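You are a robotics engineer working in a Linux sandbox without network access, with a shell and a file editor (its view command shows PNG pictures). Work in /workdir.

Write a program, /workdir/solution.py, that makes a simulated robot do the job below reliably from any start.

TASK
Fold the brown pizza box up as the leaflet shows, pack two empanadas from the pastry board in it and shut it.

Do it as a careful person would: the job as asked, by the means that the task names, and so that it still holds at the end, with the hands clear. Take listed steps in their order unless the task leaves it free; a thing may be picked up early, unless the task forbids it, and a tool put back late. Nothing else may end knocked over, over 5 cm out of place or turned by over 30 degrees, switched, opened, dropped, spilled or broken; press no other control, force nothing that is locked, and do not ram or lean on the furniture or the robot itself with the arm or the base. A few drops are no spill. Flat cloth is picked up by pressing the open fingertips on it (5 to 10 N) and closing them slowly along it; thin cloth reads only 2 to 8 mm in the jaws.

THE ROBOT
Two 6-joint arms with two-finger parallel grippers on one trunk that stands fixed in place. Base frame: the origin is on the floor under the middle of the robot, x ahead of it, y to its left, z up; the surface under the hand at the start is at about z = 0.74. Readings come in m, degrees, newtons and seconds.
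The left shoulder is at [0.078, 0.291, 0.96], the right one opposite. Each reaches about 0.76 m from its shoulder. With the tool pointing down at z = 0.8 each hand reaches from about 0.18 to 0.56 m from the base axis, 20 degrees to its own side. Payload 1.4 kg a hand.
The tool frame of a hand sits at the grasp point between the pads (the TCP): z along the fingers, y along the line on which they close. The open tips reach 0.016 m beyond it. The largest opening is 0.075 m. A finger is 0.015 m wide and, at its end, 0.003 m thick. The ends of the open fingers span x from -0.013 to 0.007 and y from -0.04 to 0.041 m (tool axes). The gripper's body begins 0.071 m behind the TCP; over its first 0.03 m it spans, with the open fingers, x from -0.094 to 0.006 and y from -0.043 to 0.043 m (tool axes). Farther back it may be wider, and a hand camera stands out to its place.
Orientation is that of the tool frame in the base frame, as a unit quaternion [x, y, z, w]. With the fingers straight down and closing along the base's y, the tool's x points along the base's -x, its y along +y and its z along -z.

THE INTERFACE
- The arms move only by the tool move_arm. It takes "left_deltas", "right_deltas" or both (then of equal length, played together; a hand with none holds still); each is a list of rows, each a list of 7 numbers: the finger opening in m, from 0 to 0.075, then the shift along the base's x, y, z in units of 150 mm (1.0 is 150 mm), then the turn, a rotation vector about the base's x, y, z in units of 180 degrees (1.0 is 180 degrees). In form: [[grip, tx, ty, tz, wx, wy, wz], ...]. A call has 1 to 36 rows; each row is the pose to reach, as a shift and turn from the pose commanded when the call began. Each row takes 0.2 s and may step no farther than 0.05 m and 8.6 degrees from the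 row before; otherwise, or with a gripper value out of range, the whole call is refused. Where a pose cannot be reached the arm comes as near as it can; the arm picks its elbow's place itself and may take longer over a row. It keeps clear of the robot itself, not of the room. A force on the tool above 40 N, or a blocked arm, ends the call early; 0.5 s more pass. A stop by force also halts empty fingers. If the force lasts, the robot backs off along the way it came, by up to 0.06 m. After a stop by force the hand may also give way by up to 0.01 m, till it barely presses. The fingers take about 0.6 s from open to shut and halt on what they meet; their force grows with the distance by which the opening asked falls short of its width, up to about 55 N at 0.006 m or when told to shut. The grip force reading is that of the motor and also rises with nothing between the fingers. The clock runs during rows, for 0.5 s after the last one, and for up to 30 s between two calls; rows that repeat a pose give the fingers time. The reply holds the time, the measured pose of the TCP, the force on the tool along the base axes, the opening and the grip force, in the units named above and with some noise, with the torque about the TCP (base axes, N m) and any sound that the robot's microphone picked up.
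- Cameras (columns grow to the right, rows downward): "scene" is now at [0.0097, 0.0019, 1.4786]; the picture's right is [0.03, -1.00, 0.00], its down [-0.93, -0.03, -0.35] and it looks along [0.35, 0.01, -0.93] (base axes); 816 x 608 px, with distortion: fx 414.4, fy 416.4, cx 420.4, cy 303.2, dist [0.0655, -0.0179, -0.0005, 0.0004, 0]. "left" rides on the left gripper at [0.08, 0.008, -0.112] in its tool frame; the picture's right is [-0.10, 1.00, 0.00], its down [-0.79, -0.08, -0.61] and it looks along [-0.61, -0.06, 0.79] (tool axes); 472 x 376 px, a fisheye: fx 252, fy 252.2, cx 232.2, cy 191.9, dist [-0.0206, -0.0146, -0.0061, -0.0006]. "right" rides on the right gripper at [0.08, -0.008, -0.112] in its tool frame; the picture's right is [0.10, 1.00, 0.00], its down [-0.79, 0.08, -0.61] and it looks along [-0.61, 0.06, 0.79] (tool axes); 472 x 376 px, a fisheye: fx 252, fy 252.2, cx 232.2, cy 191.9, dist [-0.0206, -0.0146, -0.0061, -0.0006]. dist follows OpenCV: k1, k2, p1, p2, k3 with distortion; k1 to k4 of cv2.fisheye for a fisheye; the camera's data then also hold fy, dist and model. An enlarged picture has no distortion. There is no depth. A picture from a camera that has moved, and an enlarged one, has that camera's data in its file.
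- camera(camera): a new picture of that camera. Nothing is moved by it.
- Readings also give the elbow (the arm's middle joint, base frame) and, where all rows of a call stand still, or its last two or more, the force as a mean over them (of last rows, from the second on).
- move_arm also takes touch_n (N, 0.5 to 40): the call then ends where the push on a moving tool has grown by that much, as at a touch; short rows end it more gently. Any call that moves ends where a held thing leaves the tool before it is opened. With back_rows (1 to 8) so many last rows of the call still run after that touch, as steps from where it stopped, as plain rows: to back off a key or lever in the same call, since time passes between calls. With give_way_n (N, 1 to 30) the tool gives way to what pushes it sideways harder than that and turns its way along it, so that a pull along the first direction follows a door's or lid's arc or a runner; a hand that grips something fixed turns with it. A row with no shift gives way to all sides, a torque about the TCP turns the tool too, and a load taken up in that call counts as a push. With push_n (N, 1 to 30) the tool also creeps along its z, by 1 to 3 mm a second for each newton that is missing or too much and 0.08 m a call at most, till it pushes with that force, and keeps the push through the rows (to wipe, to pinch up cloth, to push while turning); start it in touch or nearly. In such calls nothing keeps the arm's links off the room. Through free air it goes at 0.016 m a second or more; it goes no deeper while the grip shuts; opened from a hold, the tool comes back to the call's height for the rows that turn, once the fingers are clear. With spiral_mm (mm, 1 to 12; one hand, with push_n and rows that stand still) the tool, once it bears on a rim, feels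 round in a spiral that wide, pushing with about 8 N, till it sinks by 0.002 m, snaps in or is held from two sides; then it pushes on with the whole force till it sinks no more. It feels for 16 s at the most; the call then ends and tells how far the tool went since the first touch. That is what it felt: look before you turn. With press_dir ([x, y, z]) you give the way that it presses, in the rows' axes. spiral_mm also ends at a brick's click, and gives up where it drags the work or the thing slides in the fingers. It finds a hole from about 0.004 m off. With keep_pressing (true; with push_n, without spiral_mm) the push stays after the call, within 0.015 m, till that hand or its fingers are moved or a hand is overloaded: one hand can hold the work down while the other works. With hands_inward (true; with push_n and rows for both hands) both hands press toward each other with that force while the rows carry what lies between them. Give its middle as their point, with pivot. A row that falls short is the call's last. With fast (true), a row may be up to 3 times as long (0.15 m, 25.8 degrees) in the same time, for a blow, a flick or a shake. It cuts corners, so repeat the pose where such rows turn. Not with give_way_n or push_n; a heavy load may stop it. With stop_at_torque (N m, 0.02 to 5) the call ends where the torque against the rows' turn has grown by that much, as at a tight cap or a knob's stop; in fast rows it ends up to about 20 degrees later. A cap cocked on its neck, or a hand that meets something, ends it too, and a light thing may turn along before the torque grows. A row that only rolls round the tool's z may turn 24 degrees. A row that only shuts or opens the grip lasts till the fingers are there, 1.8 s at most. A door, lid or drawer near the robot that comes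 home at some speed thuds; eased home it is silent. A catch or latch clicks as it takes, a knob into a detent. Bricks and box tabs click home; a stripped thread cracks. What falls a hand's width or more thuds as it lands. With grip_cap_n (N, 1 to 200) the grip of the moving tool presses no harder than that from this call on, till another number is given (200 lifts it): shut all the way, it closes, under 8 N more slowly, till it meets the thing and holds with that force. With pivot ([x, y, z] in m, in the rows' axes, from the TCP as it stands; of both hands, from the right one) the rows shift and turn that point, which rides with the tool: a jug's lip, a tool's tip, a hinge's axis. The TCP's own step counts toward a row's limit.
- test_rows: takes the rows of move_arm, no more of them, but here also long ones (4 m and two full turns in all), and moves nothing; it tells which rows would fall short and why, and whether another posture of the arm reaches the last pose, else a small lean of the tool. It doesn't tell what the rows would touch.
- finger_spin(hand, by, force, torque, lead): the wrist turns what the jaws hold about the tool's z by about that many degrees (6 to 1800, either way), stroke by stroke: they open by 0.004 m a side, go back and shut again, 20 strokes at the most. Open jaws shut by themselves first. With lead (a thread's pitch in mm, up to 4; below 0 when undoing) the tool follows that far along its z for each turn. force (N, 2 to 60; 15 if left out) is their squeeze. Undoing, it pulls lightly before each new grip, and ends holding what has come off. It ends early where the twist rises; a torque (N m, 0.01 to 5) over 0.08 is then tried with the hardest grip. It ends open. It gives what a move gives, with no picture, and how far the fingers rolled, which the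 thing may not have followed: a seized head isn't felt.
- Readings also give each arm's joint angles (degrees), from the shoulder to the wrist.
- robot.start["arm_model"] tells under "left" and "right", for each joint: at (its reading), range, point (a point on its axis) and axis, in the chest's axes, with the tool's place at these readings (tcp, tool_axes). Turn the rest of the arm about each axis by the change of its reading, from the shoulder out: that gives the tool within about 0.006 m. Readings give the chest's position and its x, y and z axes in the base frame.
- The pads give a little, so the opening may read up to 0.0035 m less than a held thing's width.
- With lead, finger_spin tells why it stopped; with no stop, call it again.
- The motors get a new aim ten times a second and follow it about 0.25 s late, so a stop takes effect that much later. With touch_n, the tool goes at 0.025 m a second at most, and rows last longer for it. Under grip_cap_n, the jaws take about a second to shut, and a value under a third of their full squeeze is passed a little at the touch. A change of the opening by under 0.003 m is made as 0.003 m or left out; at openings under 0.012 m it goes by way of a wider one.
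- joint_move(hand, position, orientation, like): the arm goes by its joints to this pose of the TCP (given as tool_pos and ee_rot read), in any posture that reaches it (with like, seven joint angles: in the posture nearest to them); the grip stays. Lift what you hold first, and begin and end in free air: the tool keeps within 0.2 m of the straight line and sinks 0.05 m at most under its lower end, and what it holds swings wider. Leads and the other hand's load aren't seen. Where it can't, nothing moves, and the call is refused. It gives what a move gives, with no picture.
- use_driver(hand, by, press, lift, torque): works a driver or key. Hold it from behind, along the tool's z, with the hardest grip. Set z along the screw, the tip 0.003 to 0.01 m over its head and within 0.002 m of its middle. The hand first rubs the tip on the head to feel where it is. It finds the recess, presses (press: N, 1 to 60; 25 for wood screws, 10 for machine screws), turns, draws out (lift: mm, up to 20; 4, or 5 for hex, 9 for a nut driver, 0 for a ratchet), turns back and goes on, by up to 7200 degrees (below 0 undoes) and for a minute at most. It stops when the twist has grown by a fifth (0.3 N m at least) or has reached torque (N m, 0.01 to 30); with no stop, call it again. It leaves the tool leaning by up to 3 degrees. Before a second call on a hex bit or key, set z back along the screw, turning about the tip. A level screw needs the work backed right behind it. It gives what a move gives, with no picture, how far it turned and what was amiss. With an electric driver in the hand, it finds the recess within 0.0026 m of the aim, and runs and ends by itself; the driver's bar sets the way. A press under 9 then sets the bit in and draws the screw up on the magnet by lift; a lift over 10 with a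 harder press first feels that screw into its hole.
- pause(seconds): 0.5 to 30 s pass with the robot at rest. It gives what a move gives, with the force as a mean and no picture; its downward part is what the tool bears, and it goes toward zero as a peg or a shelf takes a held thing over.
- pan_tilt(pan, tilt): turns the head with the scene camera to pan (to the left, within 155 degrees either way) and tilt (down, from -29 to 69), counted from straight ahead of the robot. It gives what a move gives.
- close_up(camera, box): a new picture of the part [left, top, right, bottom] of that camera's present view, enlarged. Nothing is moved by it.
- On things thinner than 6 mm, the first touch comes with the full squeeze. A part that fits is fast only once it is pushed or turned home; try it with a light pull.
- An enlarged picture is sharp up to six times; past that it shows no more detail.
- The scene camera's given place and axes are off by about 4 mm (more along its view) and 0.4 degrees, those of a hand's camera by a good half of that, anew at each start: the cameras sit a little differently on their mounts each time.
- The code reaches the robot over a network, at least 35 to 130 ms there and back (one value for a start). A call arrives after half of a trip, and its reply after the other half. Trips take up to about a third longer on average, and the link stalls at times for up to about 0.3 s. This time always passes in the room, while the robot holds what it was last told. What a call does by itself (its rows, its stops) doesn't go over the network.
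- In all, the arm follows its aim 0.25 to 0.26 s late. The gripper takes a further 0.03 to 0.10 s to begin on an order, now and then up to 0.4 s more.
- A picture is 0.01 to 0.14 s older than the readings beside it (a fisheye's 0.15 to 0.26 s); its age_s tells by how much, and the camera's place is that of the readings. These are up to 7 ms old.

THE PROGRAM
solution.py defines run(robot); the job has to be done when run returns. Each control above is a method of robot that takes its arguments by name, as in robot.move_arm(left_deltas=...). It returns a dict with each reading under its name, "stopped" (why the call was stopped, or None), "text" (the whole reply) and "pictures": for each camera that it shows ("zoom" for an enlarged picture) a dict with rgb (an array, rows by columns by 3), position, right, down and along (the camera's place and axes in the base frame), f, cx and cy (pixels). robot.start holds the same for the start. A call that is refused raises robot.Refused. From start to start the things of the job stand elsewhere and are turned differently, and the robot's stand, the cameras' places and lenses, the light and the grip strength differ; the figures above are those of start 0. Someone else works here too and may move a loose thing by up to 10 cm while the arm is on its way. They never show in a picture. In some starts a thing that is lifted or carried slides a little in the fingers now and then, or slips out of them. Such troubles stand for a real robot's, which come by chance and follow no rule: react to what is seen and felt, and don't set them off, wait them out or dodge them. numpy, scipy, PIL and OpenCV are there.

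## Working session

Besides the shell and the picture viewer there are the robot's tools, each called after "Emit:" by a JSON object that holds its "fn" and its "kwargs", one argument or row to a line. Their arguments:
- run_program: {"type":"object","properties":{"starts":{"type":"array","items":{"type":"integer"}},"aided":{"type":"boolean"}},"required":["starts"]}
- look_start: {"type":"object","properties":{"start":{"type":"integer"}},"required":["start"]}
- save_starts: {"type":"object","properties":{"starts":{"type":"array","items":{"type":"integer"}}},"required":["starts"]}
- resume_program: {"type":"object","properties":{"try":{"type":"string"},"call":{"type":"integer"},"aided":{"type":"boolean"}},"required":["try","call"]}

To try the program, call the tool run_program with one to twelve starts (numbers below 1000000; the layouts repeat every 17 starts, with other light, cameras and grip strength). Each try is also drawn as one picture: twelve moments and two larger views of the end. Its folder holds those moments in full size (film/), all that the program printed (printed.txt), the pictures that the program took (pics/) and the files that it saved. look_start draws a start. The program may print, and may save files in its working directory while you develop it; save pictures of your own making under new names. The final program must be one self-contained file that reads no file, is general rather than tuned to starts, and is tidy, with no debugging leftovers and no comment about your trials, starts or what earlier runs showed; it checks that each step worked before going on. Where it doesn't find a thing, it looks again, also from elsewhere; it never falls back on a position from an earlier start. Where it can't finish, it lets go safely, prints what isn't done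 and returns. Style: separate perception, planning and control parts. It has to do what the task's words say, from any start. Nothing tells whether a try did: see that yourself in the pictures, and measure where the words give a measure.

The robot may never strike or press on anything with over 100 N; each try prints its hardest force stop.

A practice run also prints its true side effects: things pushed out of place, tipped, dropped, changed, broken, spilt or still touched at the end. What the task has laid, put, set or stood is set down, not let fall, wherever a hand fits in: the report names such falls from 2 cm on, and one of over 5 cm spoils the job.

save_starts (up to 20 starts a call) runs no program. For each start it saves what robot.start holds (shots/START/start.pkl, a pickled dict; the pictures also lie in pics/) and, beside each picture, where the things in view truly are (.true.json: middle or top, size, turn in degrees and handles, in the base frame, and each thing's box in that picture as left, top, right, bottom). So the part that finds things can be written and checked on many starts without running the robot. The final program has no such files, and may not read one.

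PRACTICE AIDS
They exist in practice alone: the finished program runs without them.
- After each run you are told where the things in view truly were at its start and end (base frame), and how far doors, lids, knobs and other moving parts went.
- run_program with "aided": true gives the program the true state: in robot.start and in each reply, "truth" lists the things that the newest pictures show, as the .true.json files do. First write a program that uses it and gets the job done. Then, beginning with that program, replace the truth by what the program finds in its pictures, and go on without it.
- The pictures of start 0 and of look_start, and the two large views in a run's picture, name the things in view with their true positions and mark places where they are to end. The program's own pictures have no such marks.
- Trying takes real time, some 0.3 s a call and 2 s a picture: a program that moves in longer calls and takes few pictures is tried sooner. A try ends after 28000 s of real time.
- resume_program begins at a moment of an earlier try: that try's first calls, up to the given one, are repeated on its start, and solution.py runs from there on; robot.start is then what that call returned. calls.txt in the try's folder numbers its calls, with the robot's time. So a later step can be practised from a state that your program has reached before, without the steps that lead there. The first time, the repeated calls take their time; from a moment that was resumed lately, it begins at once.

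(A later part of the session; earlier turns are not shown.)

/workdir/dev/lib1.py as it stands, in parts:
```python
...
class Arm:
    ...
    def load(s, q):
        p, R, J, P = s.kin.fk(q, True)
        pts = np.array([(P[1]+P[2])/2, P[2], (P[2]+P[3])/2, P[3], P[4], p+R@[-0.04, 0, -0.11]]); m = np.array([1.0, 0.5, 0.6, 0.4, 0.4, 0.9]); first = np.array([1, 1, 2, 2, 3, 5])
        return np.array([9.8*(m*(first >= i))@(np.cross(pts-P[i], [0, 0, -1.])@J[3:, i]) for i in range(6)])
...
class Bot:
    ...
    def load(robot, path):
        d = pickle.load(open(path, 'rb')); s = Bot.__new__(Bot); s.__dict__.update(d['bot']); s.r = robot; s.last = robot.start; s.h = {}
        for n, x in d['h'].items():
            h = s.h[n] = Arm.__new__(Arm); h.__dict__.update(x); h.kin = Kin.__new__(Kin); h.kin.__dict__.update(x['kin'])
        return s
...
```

```bash
cd /workdir && cat src/e_strokes.py
```

```text
# ---------------------------------------------------------------------------------------
# Control: the strokes of one hand
# ---------------------------------------------------------------------------------------

def leaning(lean):
    """The rotation that leans an upright thing's top toward (u, v) by so many degrees."""
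    return from_rotvec(np.radians([-lean[1], lean[0], 0]))


class Stroke:
    """What one hand does, held with its camera at a bearing from u and its top leaning toward (u, v).

    `keys` are the poses by which the planner judges it; the hand is brought to `hover` before `run`.
    """

    touches = ()        # the panels that the fingers may meet above their tips
    at_food = False

    def __init__(self, hand, box, camera, lean, cost, **details):
        self.hand, self.box, self.camera, self.lean, self.cost = hand, box, camera, np.array(lean, float), cost
        self.__dict__.update(details)

    @property
    def stance(self):
        return type(self), self.hand, round(self.camera / 20), *np.round(self.lean / 8)

    def hover(self):
        return self.keys()[0]

    def axes(self, tilt=(0, 0)):
        return self.box.axes @ leaning(tilt) @ leaning(self.lean) @ turn(Z, self.camera - 180) @ DOWN

    def tip(self, axes, opening, finger):
        """From the TCP to the end of the finger that lies toward `finger` (u, v), or to between the two."""
        side = 0 if finger is None else np.sign(self.box.axes[:, :2] @ finger @ axes[:, 1])
        return axes @ (TIP + side * opening / 2 * Y)

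    def at(self, place, opening=0.0, finger=None, force=(0, 0, 0), rows=0, tilt=(0, 0), grip=None, folds=None):
        """The aim that has that fingertip at a place on the box and pushing with `force`."""
        axes = self.axes(tilt)
        tip, force = self.tip(axes, opening, finger), self.box.axes @ force
        return Aim(self.box.point(place) - tip, axes, opening if grip is None else grip,
                   np.r_[force, cross(tip, force)], rows, folds and self.box.folded(folds))

    def where(self, bot, finger=None):
        arm = bot.arms[self.hand]
        pose = arm.pose
        return self.box.local(pose.tcp + self.tip(pose.axes, arm.opening, finger))

    def go(self, bot, *aims, **options):
        kept = bot.move({self.hand: aims}, **options)
        note_move(bot, self)
        return kept

    def rise(self, bot, by, **options):
        arm = bot.arms[self.hand]
        self.go(bot, Aim(arm.aim.tcp + arm.headroom(by) * Z, arm.aim.axes, arm.aim.opening), **options)


class Peer(Stroke):
    """Holds the hand's camera over a place."""

    def keys(self):
        return [self.at(self.place, WIDEST)]


class Hold(Stroke):
    """Presses the box down at a spot with the shut fingers."""

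    def hover(self):
        return self.at((*self.spot, 80))

    def keys(self):
        return [self.at((*self.spot, CARD), force=(0, 0, -self.force), rows=3)]

    def run(self, bot):
        self.go(bot, self.at((*self.spot, 11)), self.at((*self.spot, CARD), rows=2), *self.keys())


class Drag(Stroke):
    """Slides the box through the places of `way` under the open fingertips."""

    PRESS, SLIDING = 10, 0.48

    def pressing(self, box, toward=None, z=CARD, rows=0):
        way = np.zeros(3) if toward is None else toward.point((*self.spot, 0)) - box.point((*self.spot, 0))
        box = toward or box
        force = self.PRESS * (z == CARD) * (self.SLIDING * way / max(norm(way), 15) @ box.axes - Z)
        aim = Stroke(self.hand, box, self.camera, self.lean, 0).at((*self.spot, z), 70, force=force, rows=rows)
        return replace(aim, box=box)

    def keys(self):
        way = [self.box, *self.way]
        return [self.pressing(self.box, z=75), self.pressing(self.box),
                *map(self.pressing, way, way[1:]), self.pressing(way[-1], z=75)]

    def run(self, bot):
        self.go(bot, self.pressing(self.box, z=12))
        bot.settle(self.hand, 1)
        self.go(bot, self.pressing(self.box, z=4, rows=2), self.pressing(self.box, rows=3))
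        for start, end in zip([self.box, *self.way], self.way):
            moving = self.pressing(start, end)
            lead = np.r_[moving.wrench[:3], cross(self.pressing(start).axes @ TIP, moving.wrench[:3])]
            self.go(bot, replace(self.pressing(start), wrench=lead, rows=2), moving, speed=70, spin=15)
        self.go(bot, self.pressing(end, rows=2), self.pressing(end, z=4, rows=3), self.pressing(end, z=75))


class Tow(Stroke):
    """Takes the folded box by its front wall through the places of `way`."""

    touches = ("front wall", "wall top", "inner wall")

    def on_wall(self, box, z, opening, rows=0):
        aim = Stroke(self.hand, box, self.camera, self.lean, 0).at((0, -73, z), opening, rows=rows)
        return replace(aim, box=box)

    def keys(self):
        return [self.on_wall(self.box, 85, 30), *(self.on_wall(box, 24, 30) for box in (self.box, *self.way))]

    def run(self, bot):
        self.go(bot, self.on_wall(self.box, 24, 30))
        self.go(bot, self.on_wall(self.box, 24, SHUT, 8), cap=12)
        self.go(bot, *(self.on_wall(box, 24, SHUT) for box in self.way), speed=80, spin=15)
        self.go(bot, self.on_wall(self.way[-1], 24, 30, 4), self.on_wall(self.way[-1], 85, 30), cap=NO_CAP)


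class FlapStroke(Stroke):
    """A stroke across the crease of `panel`, `aside` from its middle; x counts outward from the crease."""

    def __init__(self, *stance, panel, aside):
        super().__init__(*stance)
        self.panel, self.touches = panel, (panel, "wall top") if panel == "inner wall" else (panel,)
        self.outward, self.length = PANELS[panel].outward[:2], PANELS[panel].length
        self.crease = PANELS[panel].hinge[:2] + aside * np.abs(self.outward[::-1])
        self.slid = 0.0     # how much farther out the crease is felt than it was seen

    @property
    def angle(self):
        return max(self.box.angles[self.panel], 0)

    def across(self, x, z, force=(0, 0), **details):
        return self.at((*self.crease + self.outward * (x + self.slid), z),
                       force=(*self.outward * force[0], force[1]), **details)

    def felt(self, bot, finger=None):
        place = self.where(bot, finger)
        return (place[:2] - self.crease) @ self.outward - self.slid, place[2]


class Pinch(FlapStroke):
    """One finger presses the card `inset` behind the crease; the other one closes on the flap's edge."""

    def pressing(self, inset, z, roll, opening, rows=0, force=0, grip=None):
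        return self.across(-inset, z, (0, -force), opening=opening, finger=-self.outward, rows=rows,
                           tilt=-roll * self.outward, grip=grip)

    def underside(self, inset, angle, radius):
        """A point of the flap as seen from the pressing fingertip."""
        c, s = cos_sin(angle)
        return np.array([inset + radius * c + CARD / 2 * s, radius * s - CARD / 2 * (c + 1)])

    def roll_for(self, inset, angle, overlap=0):
        """The roll at which the closing finger reaches `overlap` past the flap's edge."""
        x, z = self.underside(inset, angle, self.length)
        return np.degrees(atan2(z, x) - asin(min(1, overlap / np.hypot(x, z))))

    def opening_for(self, inset, angle, roll):
        c, s = cos_sin(roll)
        x, z = self.underside(inset, angle, np.linspace(0, self.length, 90))
        return max((x * c + z * s)[np.r_[(z * c > x * s)[:-1], True]])

    def take_bearings(self, bot, angle):
        """With the edge between the fingers: the true inset."""
        inset = bot.arms[self.hand].opening + 0.7 - self.underside(0, angle, self.length)[0]
        self.slid += inset + self.felt(bot, -self.outward)[0]
        return inset


class FirstLift(Pinch):
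    """Takes a flat flap by its edge and rolls the hand, so that the flap stays a little off the table."""

    PRESS = 29

    def keys(self):
        inset = 68 - self.length
        return [self.pressing(inset, 70, 0, WIDEST), self.pressing(inset, CARD, -3, WIDEST, force=self.PRESS),
                self.pressing(inset, CARD, 26, WIDEST, force=self.PRESS)]

    def run(self, bot):
        inset, press = 68 - self.length, self.PRESS
        self.go(bot, self.pressing(inset, 10 + self.length * cos_sin(self.angle)[1], -3, WIDEST))
        bot.settle(self.hand)
        self.go(bot, self.pressing(inset, CARD, -3, WIDEST, 2), self.pressing(inset, CARD, -3, WIDEST, 3, press))
        self.go(bot, self.pressing(inset, CARD, -3, WIDEST, 1, press, SHUT),
                self.pressing(inset, CARD, -1.8, 68, 7, press, SHUT), cap=7)
        if bot.arms[self.hand].opening < self.length + 5:
            raise Setback("the fingers missed the edge")
        inset = self.take_bearings(bot, 0)
        top = max(angle for angle in range(20, 51) if self.roll_for(inset, angle) <= 26)
        aims = [self.pressing(inset, CARD, -1.8, inset + self.length, 2, press, SHUT)]
        for angle in np.linspace(0, top, 6)[1:]:
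            roll = self.roll_for(inset, angle)
            opening = self.opening_for(inset, angle, roll)
            aims.append(self.pressing(inset, CARD, roll, opening, 1, press, SHUT))
        self.go(bot, *aims, cap=24)
        self.go(bot, self.pressing(inset, CARD, roll, WIDEST, 3, 16),
                self.pressing(inset, CARD, 0.6 * roll, WIDEST, 2, 10), self.pressing(inset, 9, 0.3 * roll, WIDEST, 2),
                self.pressing(inset, 75, 0, WIDEST), cap=NO_CAP)


class Curl(Pinch):
    """Bends a lifted flap further; the lid's flap is then laid right over, so that it stays square."""

    PRESS = 28

    @property
    def inset(self):
        return min(42, 68 - self.underside(0, self.angle, self.length)[0])

    def keys(self):
        return [self.pressing(self.inset, 70, 0, WIDEST),
                *(self.pressing(self.inset, CARD, roll, WIDEST, force=self.PRESS) for roll in (-2, 25))]

    def run(self, bot):
        inset, press, edge = self.inset, self.PRESS, self.underside(0, self.angle, self.length)[1]
        self.go(bot, self.pressing(inset, edge + 14, -2, WIDEST))
        bot.settle(self.hand)
        self.go(bot, *(self.pressing(inset, z, -2, WIDEST, rows, force)
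                       for z, rows, force in ((8, 4, 0), (1, 2, 0), (1, 2, 2), (CARD, 3, press))))
        if self.angle < 60:
            self.go(bot, self.pressing(inset, CARD, -2, WIDEST, 1, press, 50),
                    self.pressing(inset, CARD, 0, 69, 7, press, 50), cap=5)
            inset = self.take_bearings(bot, self.angle + 6)
            top, aims = max(angle for angle in range(10, 97) if self.roll_for(inset, angle, edge + 1) < 25), []
            for angle in np.linspace(self.angle + 6, top, 7)[1:]:
                roll = self.roll_for(inset, angle, edge + 1)
                opening = self.opening_for(inset, angle, roll)
                aims.append(self.pressing(inset, CARD, roll, opening, 2, press, opening - 4))
            self.go(bot, *aims, cap=7)
            if top < 82 or self.panel != "flap":
                self.go(bot, self.pressing(inset, CARD, roll, 72, 3, press),
                        self.pressing(inset, CARD, 10, WIDEST, 2, press / 2), self.pressing(inset, 12, 0, WIDEST, 2),
                        self.pressing(inset, 75, 0, WIDEST), cap=NO_CAP)
                return
        else:
            self.go(bot, self.pressing(inset, CARD, 22, 62, 5, press))
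        self.lay_over(bot, inset)

    def lay_over(self, bot, inset):
        aims = []
        for angle in (110, 125, 140, 155, 176):
            x, z = self.underside(inset, angle, 21)
            roll = min(22, np.degrees(atan2(z, x)))
            opening = self.opening_for(inset, angle, roll)
            aims.append(self.pressing(inset, CARD, roll, opening, 3, self.PRESS))
        self.go(bot, *aims, cap=10)
        aims = []
        for angle in (160, 135, 120, 105, 90, 72):      # let back gently, or it springs too far
            x, z = self.underside(0, angle, 25 if aims else 21)
            aims.append(self.across(x, z + CARD, opening=34 if aims else opening, finger=self.outward, rows=3,
                                    tilt=-5 * self.outward))
        self.go(bot, *aims)
        self.rise(bot, 55, cap=NO_CAP)


class Sweep(FlapStroke):
    """The shut fingers catch a lifted side, raise it and press it well over, so that it stays upright."""

    PEAK = 152

    def __init__(self, *stance, **details):
        super().__init__(*stance, **details)
        self.touches += tuple(name for name in PANELS if PANELS[name].parent == self.panel)
        self.radius = 0.72 * self.length

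    @staticmethod
    def push(angle, inward, onward):
        c, s = cos_sin(angle)
        return -inward * c - onward * s, -inward * s + onward * c

    def on_arc(self, angle, force, rows=0):
        c, s = cos_sin(angle)
        return self.across(self.radius * c + 3 * s, 2 + self.radius * s - 2 * c, self.push(angle - 8, 0, force),
                           rows=rows)

    def keys(self):
        return [self.across(self.length + 14, 75), self.across(self.length + 14, 2),
                self.across(self.length, 10, (-6, 2)), self.on_arc(100, 4), self.across(-28, 18, (-5, -20))]

    def reached(self, bot):
        x, z = self.felt(bot)
        return np.degrees(acos(min(1, (x - 4) / self.length)) if x > 4 else atan2(z - 3, x - 3))

    def run(self, bot):
        x, z = self.length * np.array(cos_sin(self.angle))
        under = min(max(z, 6), 11)
        z = max(z - under, 0)
        self.go(bot, self.across(x + 14, z + 9))
        bot.settle(self.hand, 1)
        self.go(bot, self.across(x + 14, z, (0, -1), rows=3), self.across(x + 3, z, (-2, -1), rows=3),
                self.across(x + 3, z, (-6 if self.angle < 25 else -2.5, 0), rows=3))
        if self.angle < 25 and self.felt(bot)[0] < x - 16:
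            raise Setback("the fingers slid over the edge")
        for angles in ((22, 34), (46, 58), (70,)):
            aims = [self.across(self.length * cos_sin(angle)[0] + 4, self.length * cos_sin(angle)[1] - under,
                                self.push(angle, 6 * min(1, (85 - angle) / 45), 2.8), rows=2)
                    for angle in angles if angle > self.angle + 4]
            if aims:
                self.go(bot, *aims)
        force, goal = 3.9, None
        for _ in range(8):
            angle = self.reached(bot)
            if goal:    # what the hand still lags tells how much force was missing
                stiffness = 0.17 + 0.33 * cos_sin(angle)[0] ** 2
                force = np.clip(force + 0.6 * np.radians(goal - angle) * self.radius * stiffness, 1, 8)
            if angle > 124:
                break
            goal = min(angle + 26, 134)
            self.go(bot, self.on_arc(goal, force, 3))
        self.go(bot, self.on_arc(142, force + 1, 3), self.on_arc(142, force + 1, 3))
        for force in (8, 11, 14, 17, 20):
            self.go(bot, self.across(-28.4, 18.3, (-force / 4, -force), rows=3))
            if self.reached(bot) > self.PEAK:
                break
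        r = self.radius
        self.go(bot, self.across(-0.7 * r, 0.8 * r, (0, -1), rows=2), self.across(-0.3 * r, r, rows=3),
                self.across(14, r, rows=3), self.across(16, 80))


class EarFold(Stroke):
    """The shut fingers swing an ear in, low at its foot, and on till it nearly lies along its side.

    The hand turns along with the ear, by at most `swivel` to either side of its bearing.
    """

    def __init__(self, *stance, side, end, swivel):
        super().__init__(*stance)
        self.side, self.ear, self.swivel = side + " side", f"{side} {end} ear", swivel
        self.signs = np.array([SIDES[side], 1 if end == "back" else -1])
        self.first = min(self.box.angles[self.ear] - 18, 50)

    def behind(self, angle, z=11, scoop=14, rows=2):
        c, s = cos_sin(angle)
        along, onward = self.signs * (-s, c), self.signs * (-c, -s)
        place = self.signs * (HALF_U, SIDE_V) + 45 * along - 4 * onward
        camera = self.camera + np.clip(self.signs.prod() * (angle - 90), -self.swivel, self.swivel)
        return Stroke(self.hand, self.box, camera, self.lean, 0).at(
            (*place, z), force=(*onward * (angle > max(0, self.first)), 0), rows=rows, tilt=-scoop * onward,
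            folds={self.ear: max(angle, self.first + 18) + 4, self.side: 88})

    def keys(self):
        return [self.behind(self.first, 85, 0, 0), *map(self.behind, (self.first, 20, 55, 90, 130, 168)),
                self.behind(65, 85, 0, 0)]

    def run(self, bot):
        self.go(bot, self.behind(self.first, rows=0))
        bot.settle(self.hand, 1)
        self.go(bot, *map(self.behind, np.linspace(self.first, 90, 7)[1:]))
        self.go(bot, *map(self.behind, np.linspace(90, 168, 5)[1:]))
        self.go(bot, *map(self.behind, (145, 120, 95, 75)), self.behind(65, 85, 0, 0))


class Straighten(FlapStroke):
    """Pushes a side that has sagged back upright."""

    def __init__(self, *stance, **details):
        super().__init__(*stance, **details)
        self.touches = ()

    def keys(self):
        upright = {self.panel: 92}
        return [self.across(34, 80), self.across(30, 32), self.across(4, 32, (-3, 0), folds=upright)]

    def run(self, bot):
        self.go(bot, self.across(30, 32), self.across(4.5, 32, rows=3), self.across(1.5, 32, (-3, 0), rows=3))
        self.go(bot, self.across(5.5, 32, rows=3), self.across(18, 34, rows=3), self.across(18, 85))


class FrontWall(Stroke):
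    """Rolls the front wall up and the inner wall over it, and presses its tabs into their slots."""

    touches = ("front wall", "wall top", "inner wall")
    INNER = np.array([0, 1])
    MIDDLE = -73        # of the finished wall

    def on(self, v, z, opening=0, force=(0, 0), rows=0, finger=INNER, grip=None):
        return self.at((0, v, z), opening, finger, (0, *force), rows, grip=grip)

    def under_edge(self, angle, inward, onward, under):
        c, s = cos_sin(angle)
        return self.on(-HALF_V - 91 * c, 91 * s - under, 0, (inward * c + onward * s, onward * c - inward * s), 2)

    def over(self, angle, opening, force, radius=31):
        """The inner finger on the inner wall, which points `angle` from straight up."""
        (c, s), (half_c, half_s) = cos_sin(angle), cos_sin(angle / 2)
        return self.on(-HALF_V + WALL_TOP * half_s + radius * s - 3 * c, 44.7 + WALL_TOP * half_c + radius * c + 2 * s,
                       opening, (force * c, -force * s), 3)

    def edge(self):
        return self.box.local(self.box.corners()["inner wall"][2:].mean(0))[1:]

    @property
    def rolled(self):
        return sum(self.box.angles[name] for name in self.touches)

    def keys(self):
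        v, z = self.edge()
        return [self.on(v - 14, max(85, z + 25)), self.on(v - 14, max(z - 12, 0)), self.over(0, 0, 4),
                self.on(-44, 46, 20, (0, -26)), self.over(105, 50, 5), self.on(self.MIDDLE, 14, 34, finger=None),
                self.on(-80, 90, finger=None)]

    def run(self, bot):
        clicks = bot.clicks
        if self.rolled < 245:
            if self.rolled < 130:
                self.raise_wall(bot)
            self.crease_top(bot)
            self.tuck(bot)
        for _ in range(2):
            self.latch(bot, clicks)
            if bot.clicks > clicks:
                break
        if bot.clicks > clicks:
            self.go(bot, self.on(self.MIDDLE, 62, 30, rows=5, finger=None), self.on(-72, 60, rows=5))
            bot.settle(self.hand, 1)
            self.go(bot, *(self.on(-72, 47, 0, (0, -force), 4) for force in (4, 10, 15)))
            self.go(bot, self.on(-72, 48, rows=3), self.on(-72, 85))
        else:
            self.go(bot, self.on(-80, 20, WIDEST, rows=5, finger=None), self.on(-80, 90, WIDEST, finger=None))

    def raise_wall(self, bot):
        v, z = self.edge()
        reached, z = np.degrees(atan2(z, -HALF_V - v)), max(z - 12, 0)
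        self.go(bot, self.on(v - 14, z + 9))
        bot.settle(self.hand, 1)
        self.go(bot, self.on(v - 14, z, 0, (0, -1), 3), self.on(v - 3, z, 0, (2, -1), 3),
                self.on(v - 3, z, 0, (5 if reached < 15 else 2, 0), 3))
        if reached < 15 and self.where(bot)[1] > v + 15:
            raise Setback("the fingers slid over the edge")
        for part in (((10, 5, 1.2, 6), (18, 5, 1.2, 6), (27, 4, 1.2, 6)), ((38, 3, 1.6, 7), (50, 2, 1.6, 9)),
                     ((62, 1, 2, 12), (74, 1, 2, 12), (86, 1, 2, 12))):
            if part[-1][0] > reached + 3:
                self.go(bot, *(self.under_edge(*row) for row in part if row[0] > reached + 3))
        self.go(bot, self.over(20, 0, 3.5))

    def crease_top(self, bot):
        """Lays the inner wall level, then irons it next to the wall's top, which would not bend by itself."""
        for angle, opening, force in ((45, 25, 4), (70, 22, 4.5), (88, 22, 4.5)):
            self.go(bot, self.over(angle, opening, force))
        v = np.clip(self.where(bot, self.INNER)[1], -54, -44)
        for force in (8, 14, 20, 26):
            self.go(bot, self.on(v, 46, v + 64, (0, -force), 3))
            if self.where(bot, self.INNER)[2] < 38:
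                break
        self.go(bot, self.on(v, 50, v + 64, (0, -3), 3))
        self.go(bot, self.on(v, 50, 50, (0, -3), 4))

    def tuck(self, bot):
        for row in ((105, 50, 5, 31), (122, 46, 5, 31), (140, 36, 5, 33), (160, 26, 4, 35)):
            self.go(bot, self.over(*row))
        for cap in (20, 30, 45):
            self.go(bot, self.on(self.MIDDLE, 14, 14, (0, 1), 3, None, SHUT),
                    self.on(self.MIDDLE, 14, 10, (0, 1), 5, None, SHUT), cap=cap)
            if bot.arms[self.hand].opening < 10.5:
                break
        self.go(bot, self.on(self.MIDDLE, 14, 20, rows=4, finger=None), self.on(self.MIDDLE, 14, 34, rows=4, finger=None))

    def latch(self, bot, clicks):
        """Pinches the doubled wall and drags it down."""
        self.go(bot, self.on(self.MIDDLE, 27, 24, finger=None), speed=40)
        self.go(bot, self.on(self.MIDDLE, 27, 10, rows=8, finger=None, grip=SHUT), cap=12)
        for force in (12, 20, 26, 32):
            self.go(bot, self.on(self.MIDDLE, 14, 10, (0, -force), 4, None, SHUT))
            if bot.clicks >= clicks + 2:
                break
        self.go(bot, self.on(self.MIDDLE, 14, 30, rows=5, finger=None), cap=NO_CAP)


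class RaiseLid(Stroke):
    """Takes the lid by a wing and swings it up and back again, which creases the back wall."""

    def __init__(self, *stance, side):
        super().__init__(*stance)
        self.sign, self.touches = SIDES[side], (side + " wing",)

    def on_wing(self, angle, opening, rows=0, pull=0, out=0, up=22):
        c, s = cos_sin(angle)
        force = np.array([0, pull * c - 0.7 * s, pull * s + 0.7 * c]) * (pull > 0)
        return self.at((self.sign * (79.3 + out), HALF_V + 146 * c - up * s, 146 * s + up * c - 6.5), opening,
                       force=force, rows=rows, folds={"back wall": min(angle, 90)} if angle else None)

    def keys(self):
        return [self.on_wing(0, 44, out=14, up=88), self.on_wing(0, 44, out=14, up=19),
                *(self.on_wing(angle, 10) for angle in (30, 54, 75, 96)), self.on_wing(54, 44, out=14, up=70)]

    def run(self, bot):
        self.go(bot, self.on_wing(0, 44, out=14, up=19))
        self.go(bot, self.on_wing(0, 14, 5, out=2, up=20))
        held = self.go(bot, self.on_wing(0, SHUT, 6), cap=7)
        for angles in ((6, 14, 24, 34), (46, 58, 70), (80, 90, 96)):
            held = held and self.go(bot, *(self.on_wing(angle, SHUT, 2, 1) for angle in angles))
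        if held:
            self.go(bot, *(self.on_wing(angle, SHUT, 2, pull) for angle, pull in ((88, 1), (76, 0.5), (64, 0), (54, 0))))
        aim = bot.arms[self.hand].aim
        self.go(bot, Aim(aim.tcp + 14 * self.sign * self.box.axes[:, 0], aim.axes, 44, rows=6), cap=NO_CAP)
        self.rise(bot, 80)


class Carrying(Stroke):
    """Holds an empanada by its long sides. The lean is toward the camera's side, and to the left of that."""

    CARRY = 66

    def __init__(self, hand, box, camera, lean, cost, **details):
        super().__init__(hand, box, camera, turn(Z, camera)[:2, :2] @ lean, cost, **details)
        self.grasp = lean
        self.tips_up = 4.5 + 25 * abs(cos_sin(lean[1])[1])


class Place(Carrying):
    """Sets the empanada down along the box, at `spot`."""

    def over(self, up, opening, rows=0):
        return self.at((*self.spot, CARD + self.tips_up + up), opening, rows=rows)

    def hover(self):
        return self.over(self.CARRY - 7, SHUT)

    def keys(self):
        return [self.over(self.CARRY - 7, 56), self.over(0, 56)]

    def run(self, bot):
        if not self.go(bot, self.over(4, SHUT), speed=80):
            raise Setback("the empanada slipped")
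        bot.settle(self.hand)
        opening = bot.arms[self.hand].opening + 9
        self.go(bot, self.over(-1, SHUT, 2), self.over(-1, opening, 4))
        self.go(bot, self.over(68, opening), speed=80, cap=NO_CAP)


class Fetch(Carrying):
    """Takes an empanada gently and carries it to where `place` begins; its bearing counts in the room."""

    at_food = True

    def around(self, up, opening, rows=0):
        axes = leaning(self.lean) @ turn(Z, self.camera - 180) @ DOWN
        return Aim(np.r_[self.empanada.middle, self.empanada.foot + self.tips_up + up] - axes @ TIP, axes, opening,
                   rows=rows)

    def lifted(self):
        return self.around(self.box.origin[2] + self.CARRY - 4 - self.empanada.foot, SHUT)

    def keys(self):
        start, end = self.lifted(), self.place.hover()
        rotation = to_rotvec(end.axes @ start.axes.T)
        return [self.around(65, WIDEST), self.around(0, WIDEST),
                *(Aim(start.tcp + t * (end.tcp - start.tcp), from_rotvec(t * rotation) @ start.axes, 44)
                  for t in (0.2, 0.4, 0.6, 0.8))]

    def aim_at(self, empanada):
        self.empanada, self.camera = empanada, self.camera + wrap(2 * (empanada.yaw - self.camera)) / 2
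        self.lean = turn(Z, self.camera)[:2, :2] @ self.grasp

    def holds(self, bot):
        return 28 < bot.arms[self.hand].opening < 62

    def run(self, bot):
        self.go(bot, self.around(36, WIDEST))
        bot.settle(self.hand)
        self.go(bot, self.around(0, WIDEST), speed=80)
        bot.settle(self.hand, 2)
        self.go(bot, self.around(0, SHUT, 12), cap=3)
        if not self.holds(bot):
            self.let_go(bot)
            raise Setback("the empanada is not in the fingers")
        for aim, speed in ((self.lifted(), 80), (self.place.hover(), 120)):
            if not (self.go(bot, aim, speed=speed) and self.holds(bot)):
                raise Setback("the empanada slipped")

    def put_back(self, bot):
        if self.go(bot, self.lifted(), self.around(1, SHUT), speed=100):
            self.let_go(bot)

    def let_go(self, bot):
        self.go(bot, self.around(0, WIDEST, 4), self.around(65, WIDEST))


def on_lid(back_wall, lid, along, inside):
    """The (v, z) of a point `along` from the lid's crease and `inside` of its plane."""
    (c, s), (lid_c, lid_s) = cos_sin(back_wall), cos_sin(back_wall + lid)
    return np.array([HALF_V + WALL * c + along * lid_c - inside * lid_s,
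                     CARD / 2 + WALL * s + along * lid_s + inside * lid_c])


def swung(angle):
    return {"back wall": min(angle, 90), "lid": max(angle - 90, 0)}


class Hook(Stroke):
    """One finger leads the lid by its edge; the other one stands beside the far wing."""

    touches = ("lid", "flap", "far wing")

    def at_edge(self, angle, opening, u=50, force=(0, 0, 0), rows=0, back=0, up=0):
        v, z = on_lid(*swung(angle).values(), LID_LENGTH, -3) - 26 * np.array(cos_sin(max(angle, 90 - self.lean[1])))
        return self.at((u, v + back, z + up), opening, (-1, 0), force, rows, folds=swung(angle))

    @property
    def first(self):
        return self.box.angles["back wall"] + self.box.angles["lid"]

    def keys(self):
        return [self.at_edge(self.first, 68, back=30, up=45), self.at_edge(self.first, 68, back=22),
                self.at_edge(100, 68), *[self.at_edge(120, 68)] * 3, self.at_edge(120, 46, 40, (-7.5, 0, -2.4)),
                self.at_edge(159, 46, 40, (-2, 0, -2)), self.at_edge(150, 62, 40, up=60)]


class Guide(Stroke):
    """The shut fingers first keep the box from sliding, then lead the near wing in."""

    touches = ("near wing", "lid", "flap")

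    def in_front(self, u, v, z, lean=45):
        return Stroke(self.hand, self.box, 180, (-10, -lean), 0).at((u, v, z))

    def on_wing(self, lid, wing, radius, force=0, rows=0, up=0):
        c, s = cos_sin(wing)
        v, z = on_lid(90, lid, 100, radius * s)
        return self.at((-80.5 - radius * c, v, z + up), force=(force, 0, 0), rows=rows, folds=swung(90 + lid))

    def hover(self):
        return self.in_front(50, -105, 85)

    def keys(self):
        return [*[self.in_front(50, -82, 36)] * 3, self.in_front(-30, -135, 90, 35), self.at((-118, -70, 125)), self.on_wing(31, 0, 40, up=10),
                self.on_wing(31, 96, 22, 7.5), self.on_wing(69, 96, 17, 2, up=8), self.at((-105, -110, 110))]


class LidPress(Stroke):
    """The shut fingers press the lid down close to its crease, where it still gives way to a nudge."""

    def on(self, angle, force=0, pull=0, rows=3):
        c, s = cos_sin(angle)
        return self.at((0, 75 - 45 * c + 3 * s, 44.6 + 45 * s + 2 * c), rows=rows,
                       force=(0, pull - force * s, -force * c - 0.4 * s))

    def keys(self):
        return [self.at((0, 40, 115)), self.on(15, 10), self.on(15, 10)]


class Nudge(Stroke):
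    """The shut fingers push the lid's flap off the top of the front wall."""

    touches = ("flap",)

    def on(self, v, z, force=0, rows=0):
        return self.at((0, v, z), force=(0, force, 0), rows=rows)

    def keys(self):
        return [self.on(-125, 85), self.on(-125, 85), self.on(-68, 58, 4)]
```

```bash
cd /workdir && cat > dev/fit1.py <<'E'
import pickle,re,collections
out,start=pickle.load(open('/workdir/runs/073_start16/probe.pkl','rb'))
print(len(out))
c=collections.Counter()
for o in out:
    t=o['text']; why=tuple(sorted(set(re.findall(r'row \d+: ([^;)]*)',t))))
    c[(len(o['q']),why)]+=1
for k,v in c.most_common(): print(v,k)
n=0
for o in out:
    if 'every row' not in o['text'] and n<4: print(o['text'][:700]); print(); n+=1
E
python3 dev/fit1.py
```

```text
520
276 (2, ())
148 (1, ())
60 (1, ("the arm would meet the robot's body",))
20 (2, ("the arm would meet the robot's body",))
16 (2, ('the arm would meet the other arm',))
right hand would fall short: row 9, 10, 11, 12, 13, 14, 15, 16, 17, 18, 19, 20, 21, 22, 23, 24, 25, 26, 27, 28, 29, 30, 31 (row 9: the arm would meet the robot's body; short by 0.031 m and 0.0 degrees; another posture of the arm reaches the last pose)

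right hand would fall short: row 30, 31, 32, 33, 34, 35 (row 30: the arm would meet the robot's body; short by 0.003 m and 0.0 degrees; no clear posture reaches the last pose from here; it does with the tool turned by [-8.0, 12.0, 4.0] degrees about the base axes)

left hand would fall short: row 9, 10, 11, 12, 13, 14, 15, 16, 17, 18, 19, 20, 21, 22, 23, 24, 25, 26, 27, 28 (row 9: the arm would meet the robot's body; short by 0.053 m and 0.0 degrees; another posture of the arm reaches the last pose)

right hand would fall short: row 35 (row 35: the arm would meet the robot's body; short by 0.006 m and 0.0 degrees; no clear posture reaches the last pose from here; it does with the tool turned by [-13.0, 3.0, 6.0] degrees about the base axes)
```

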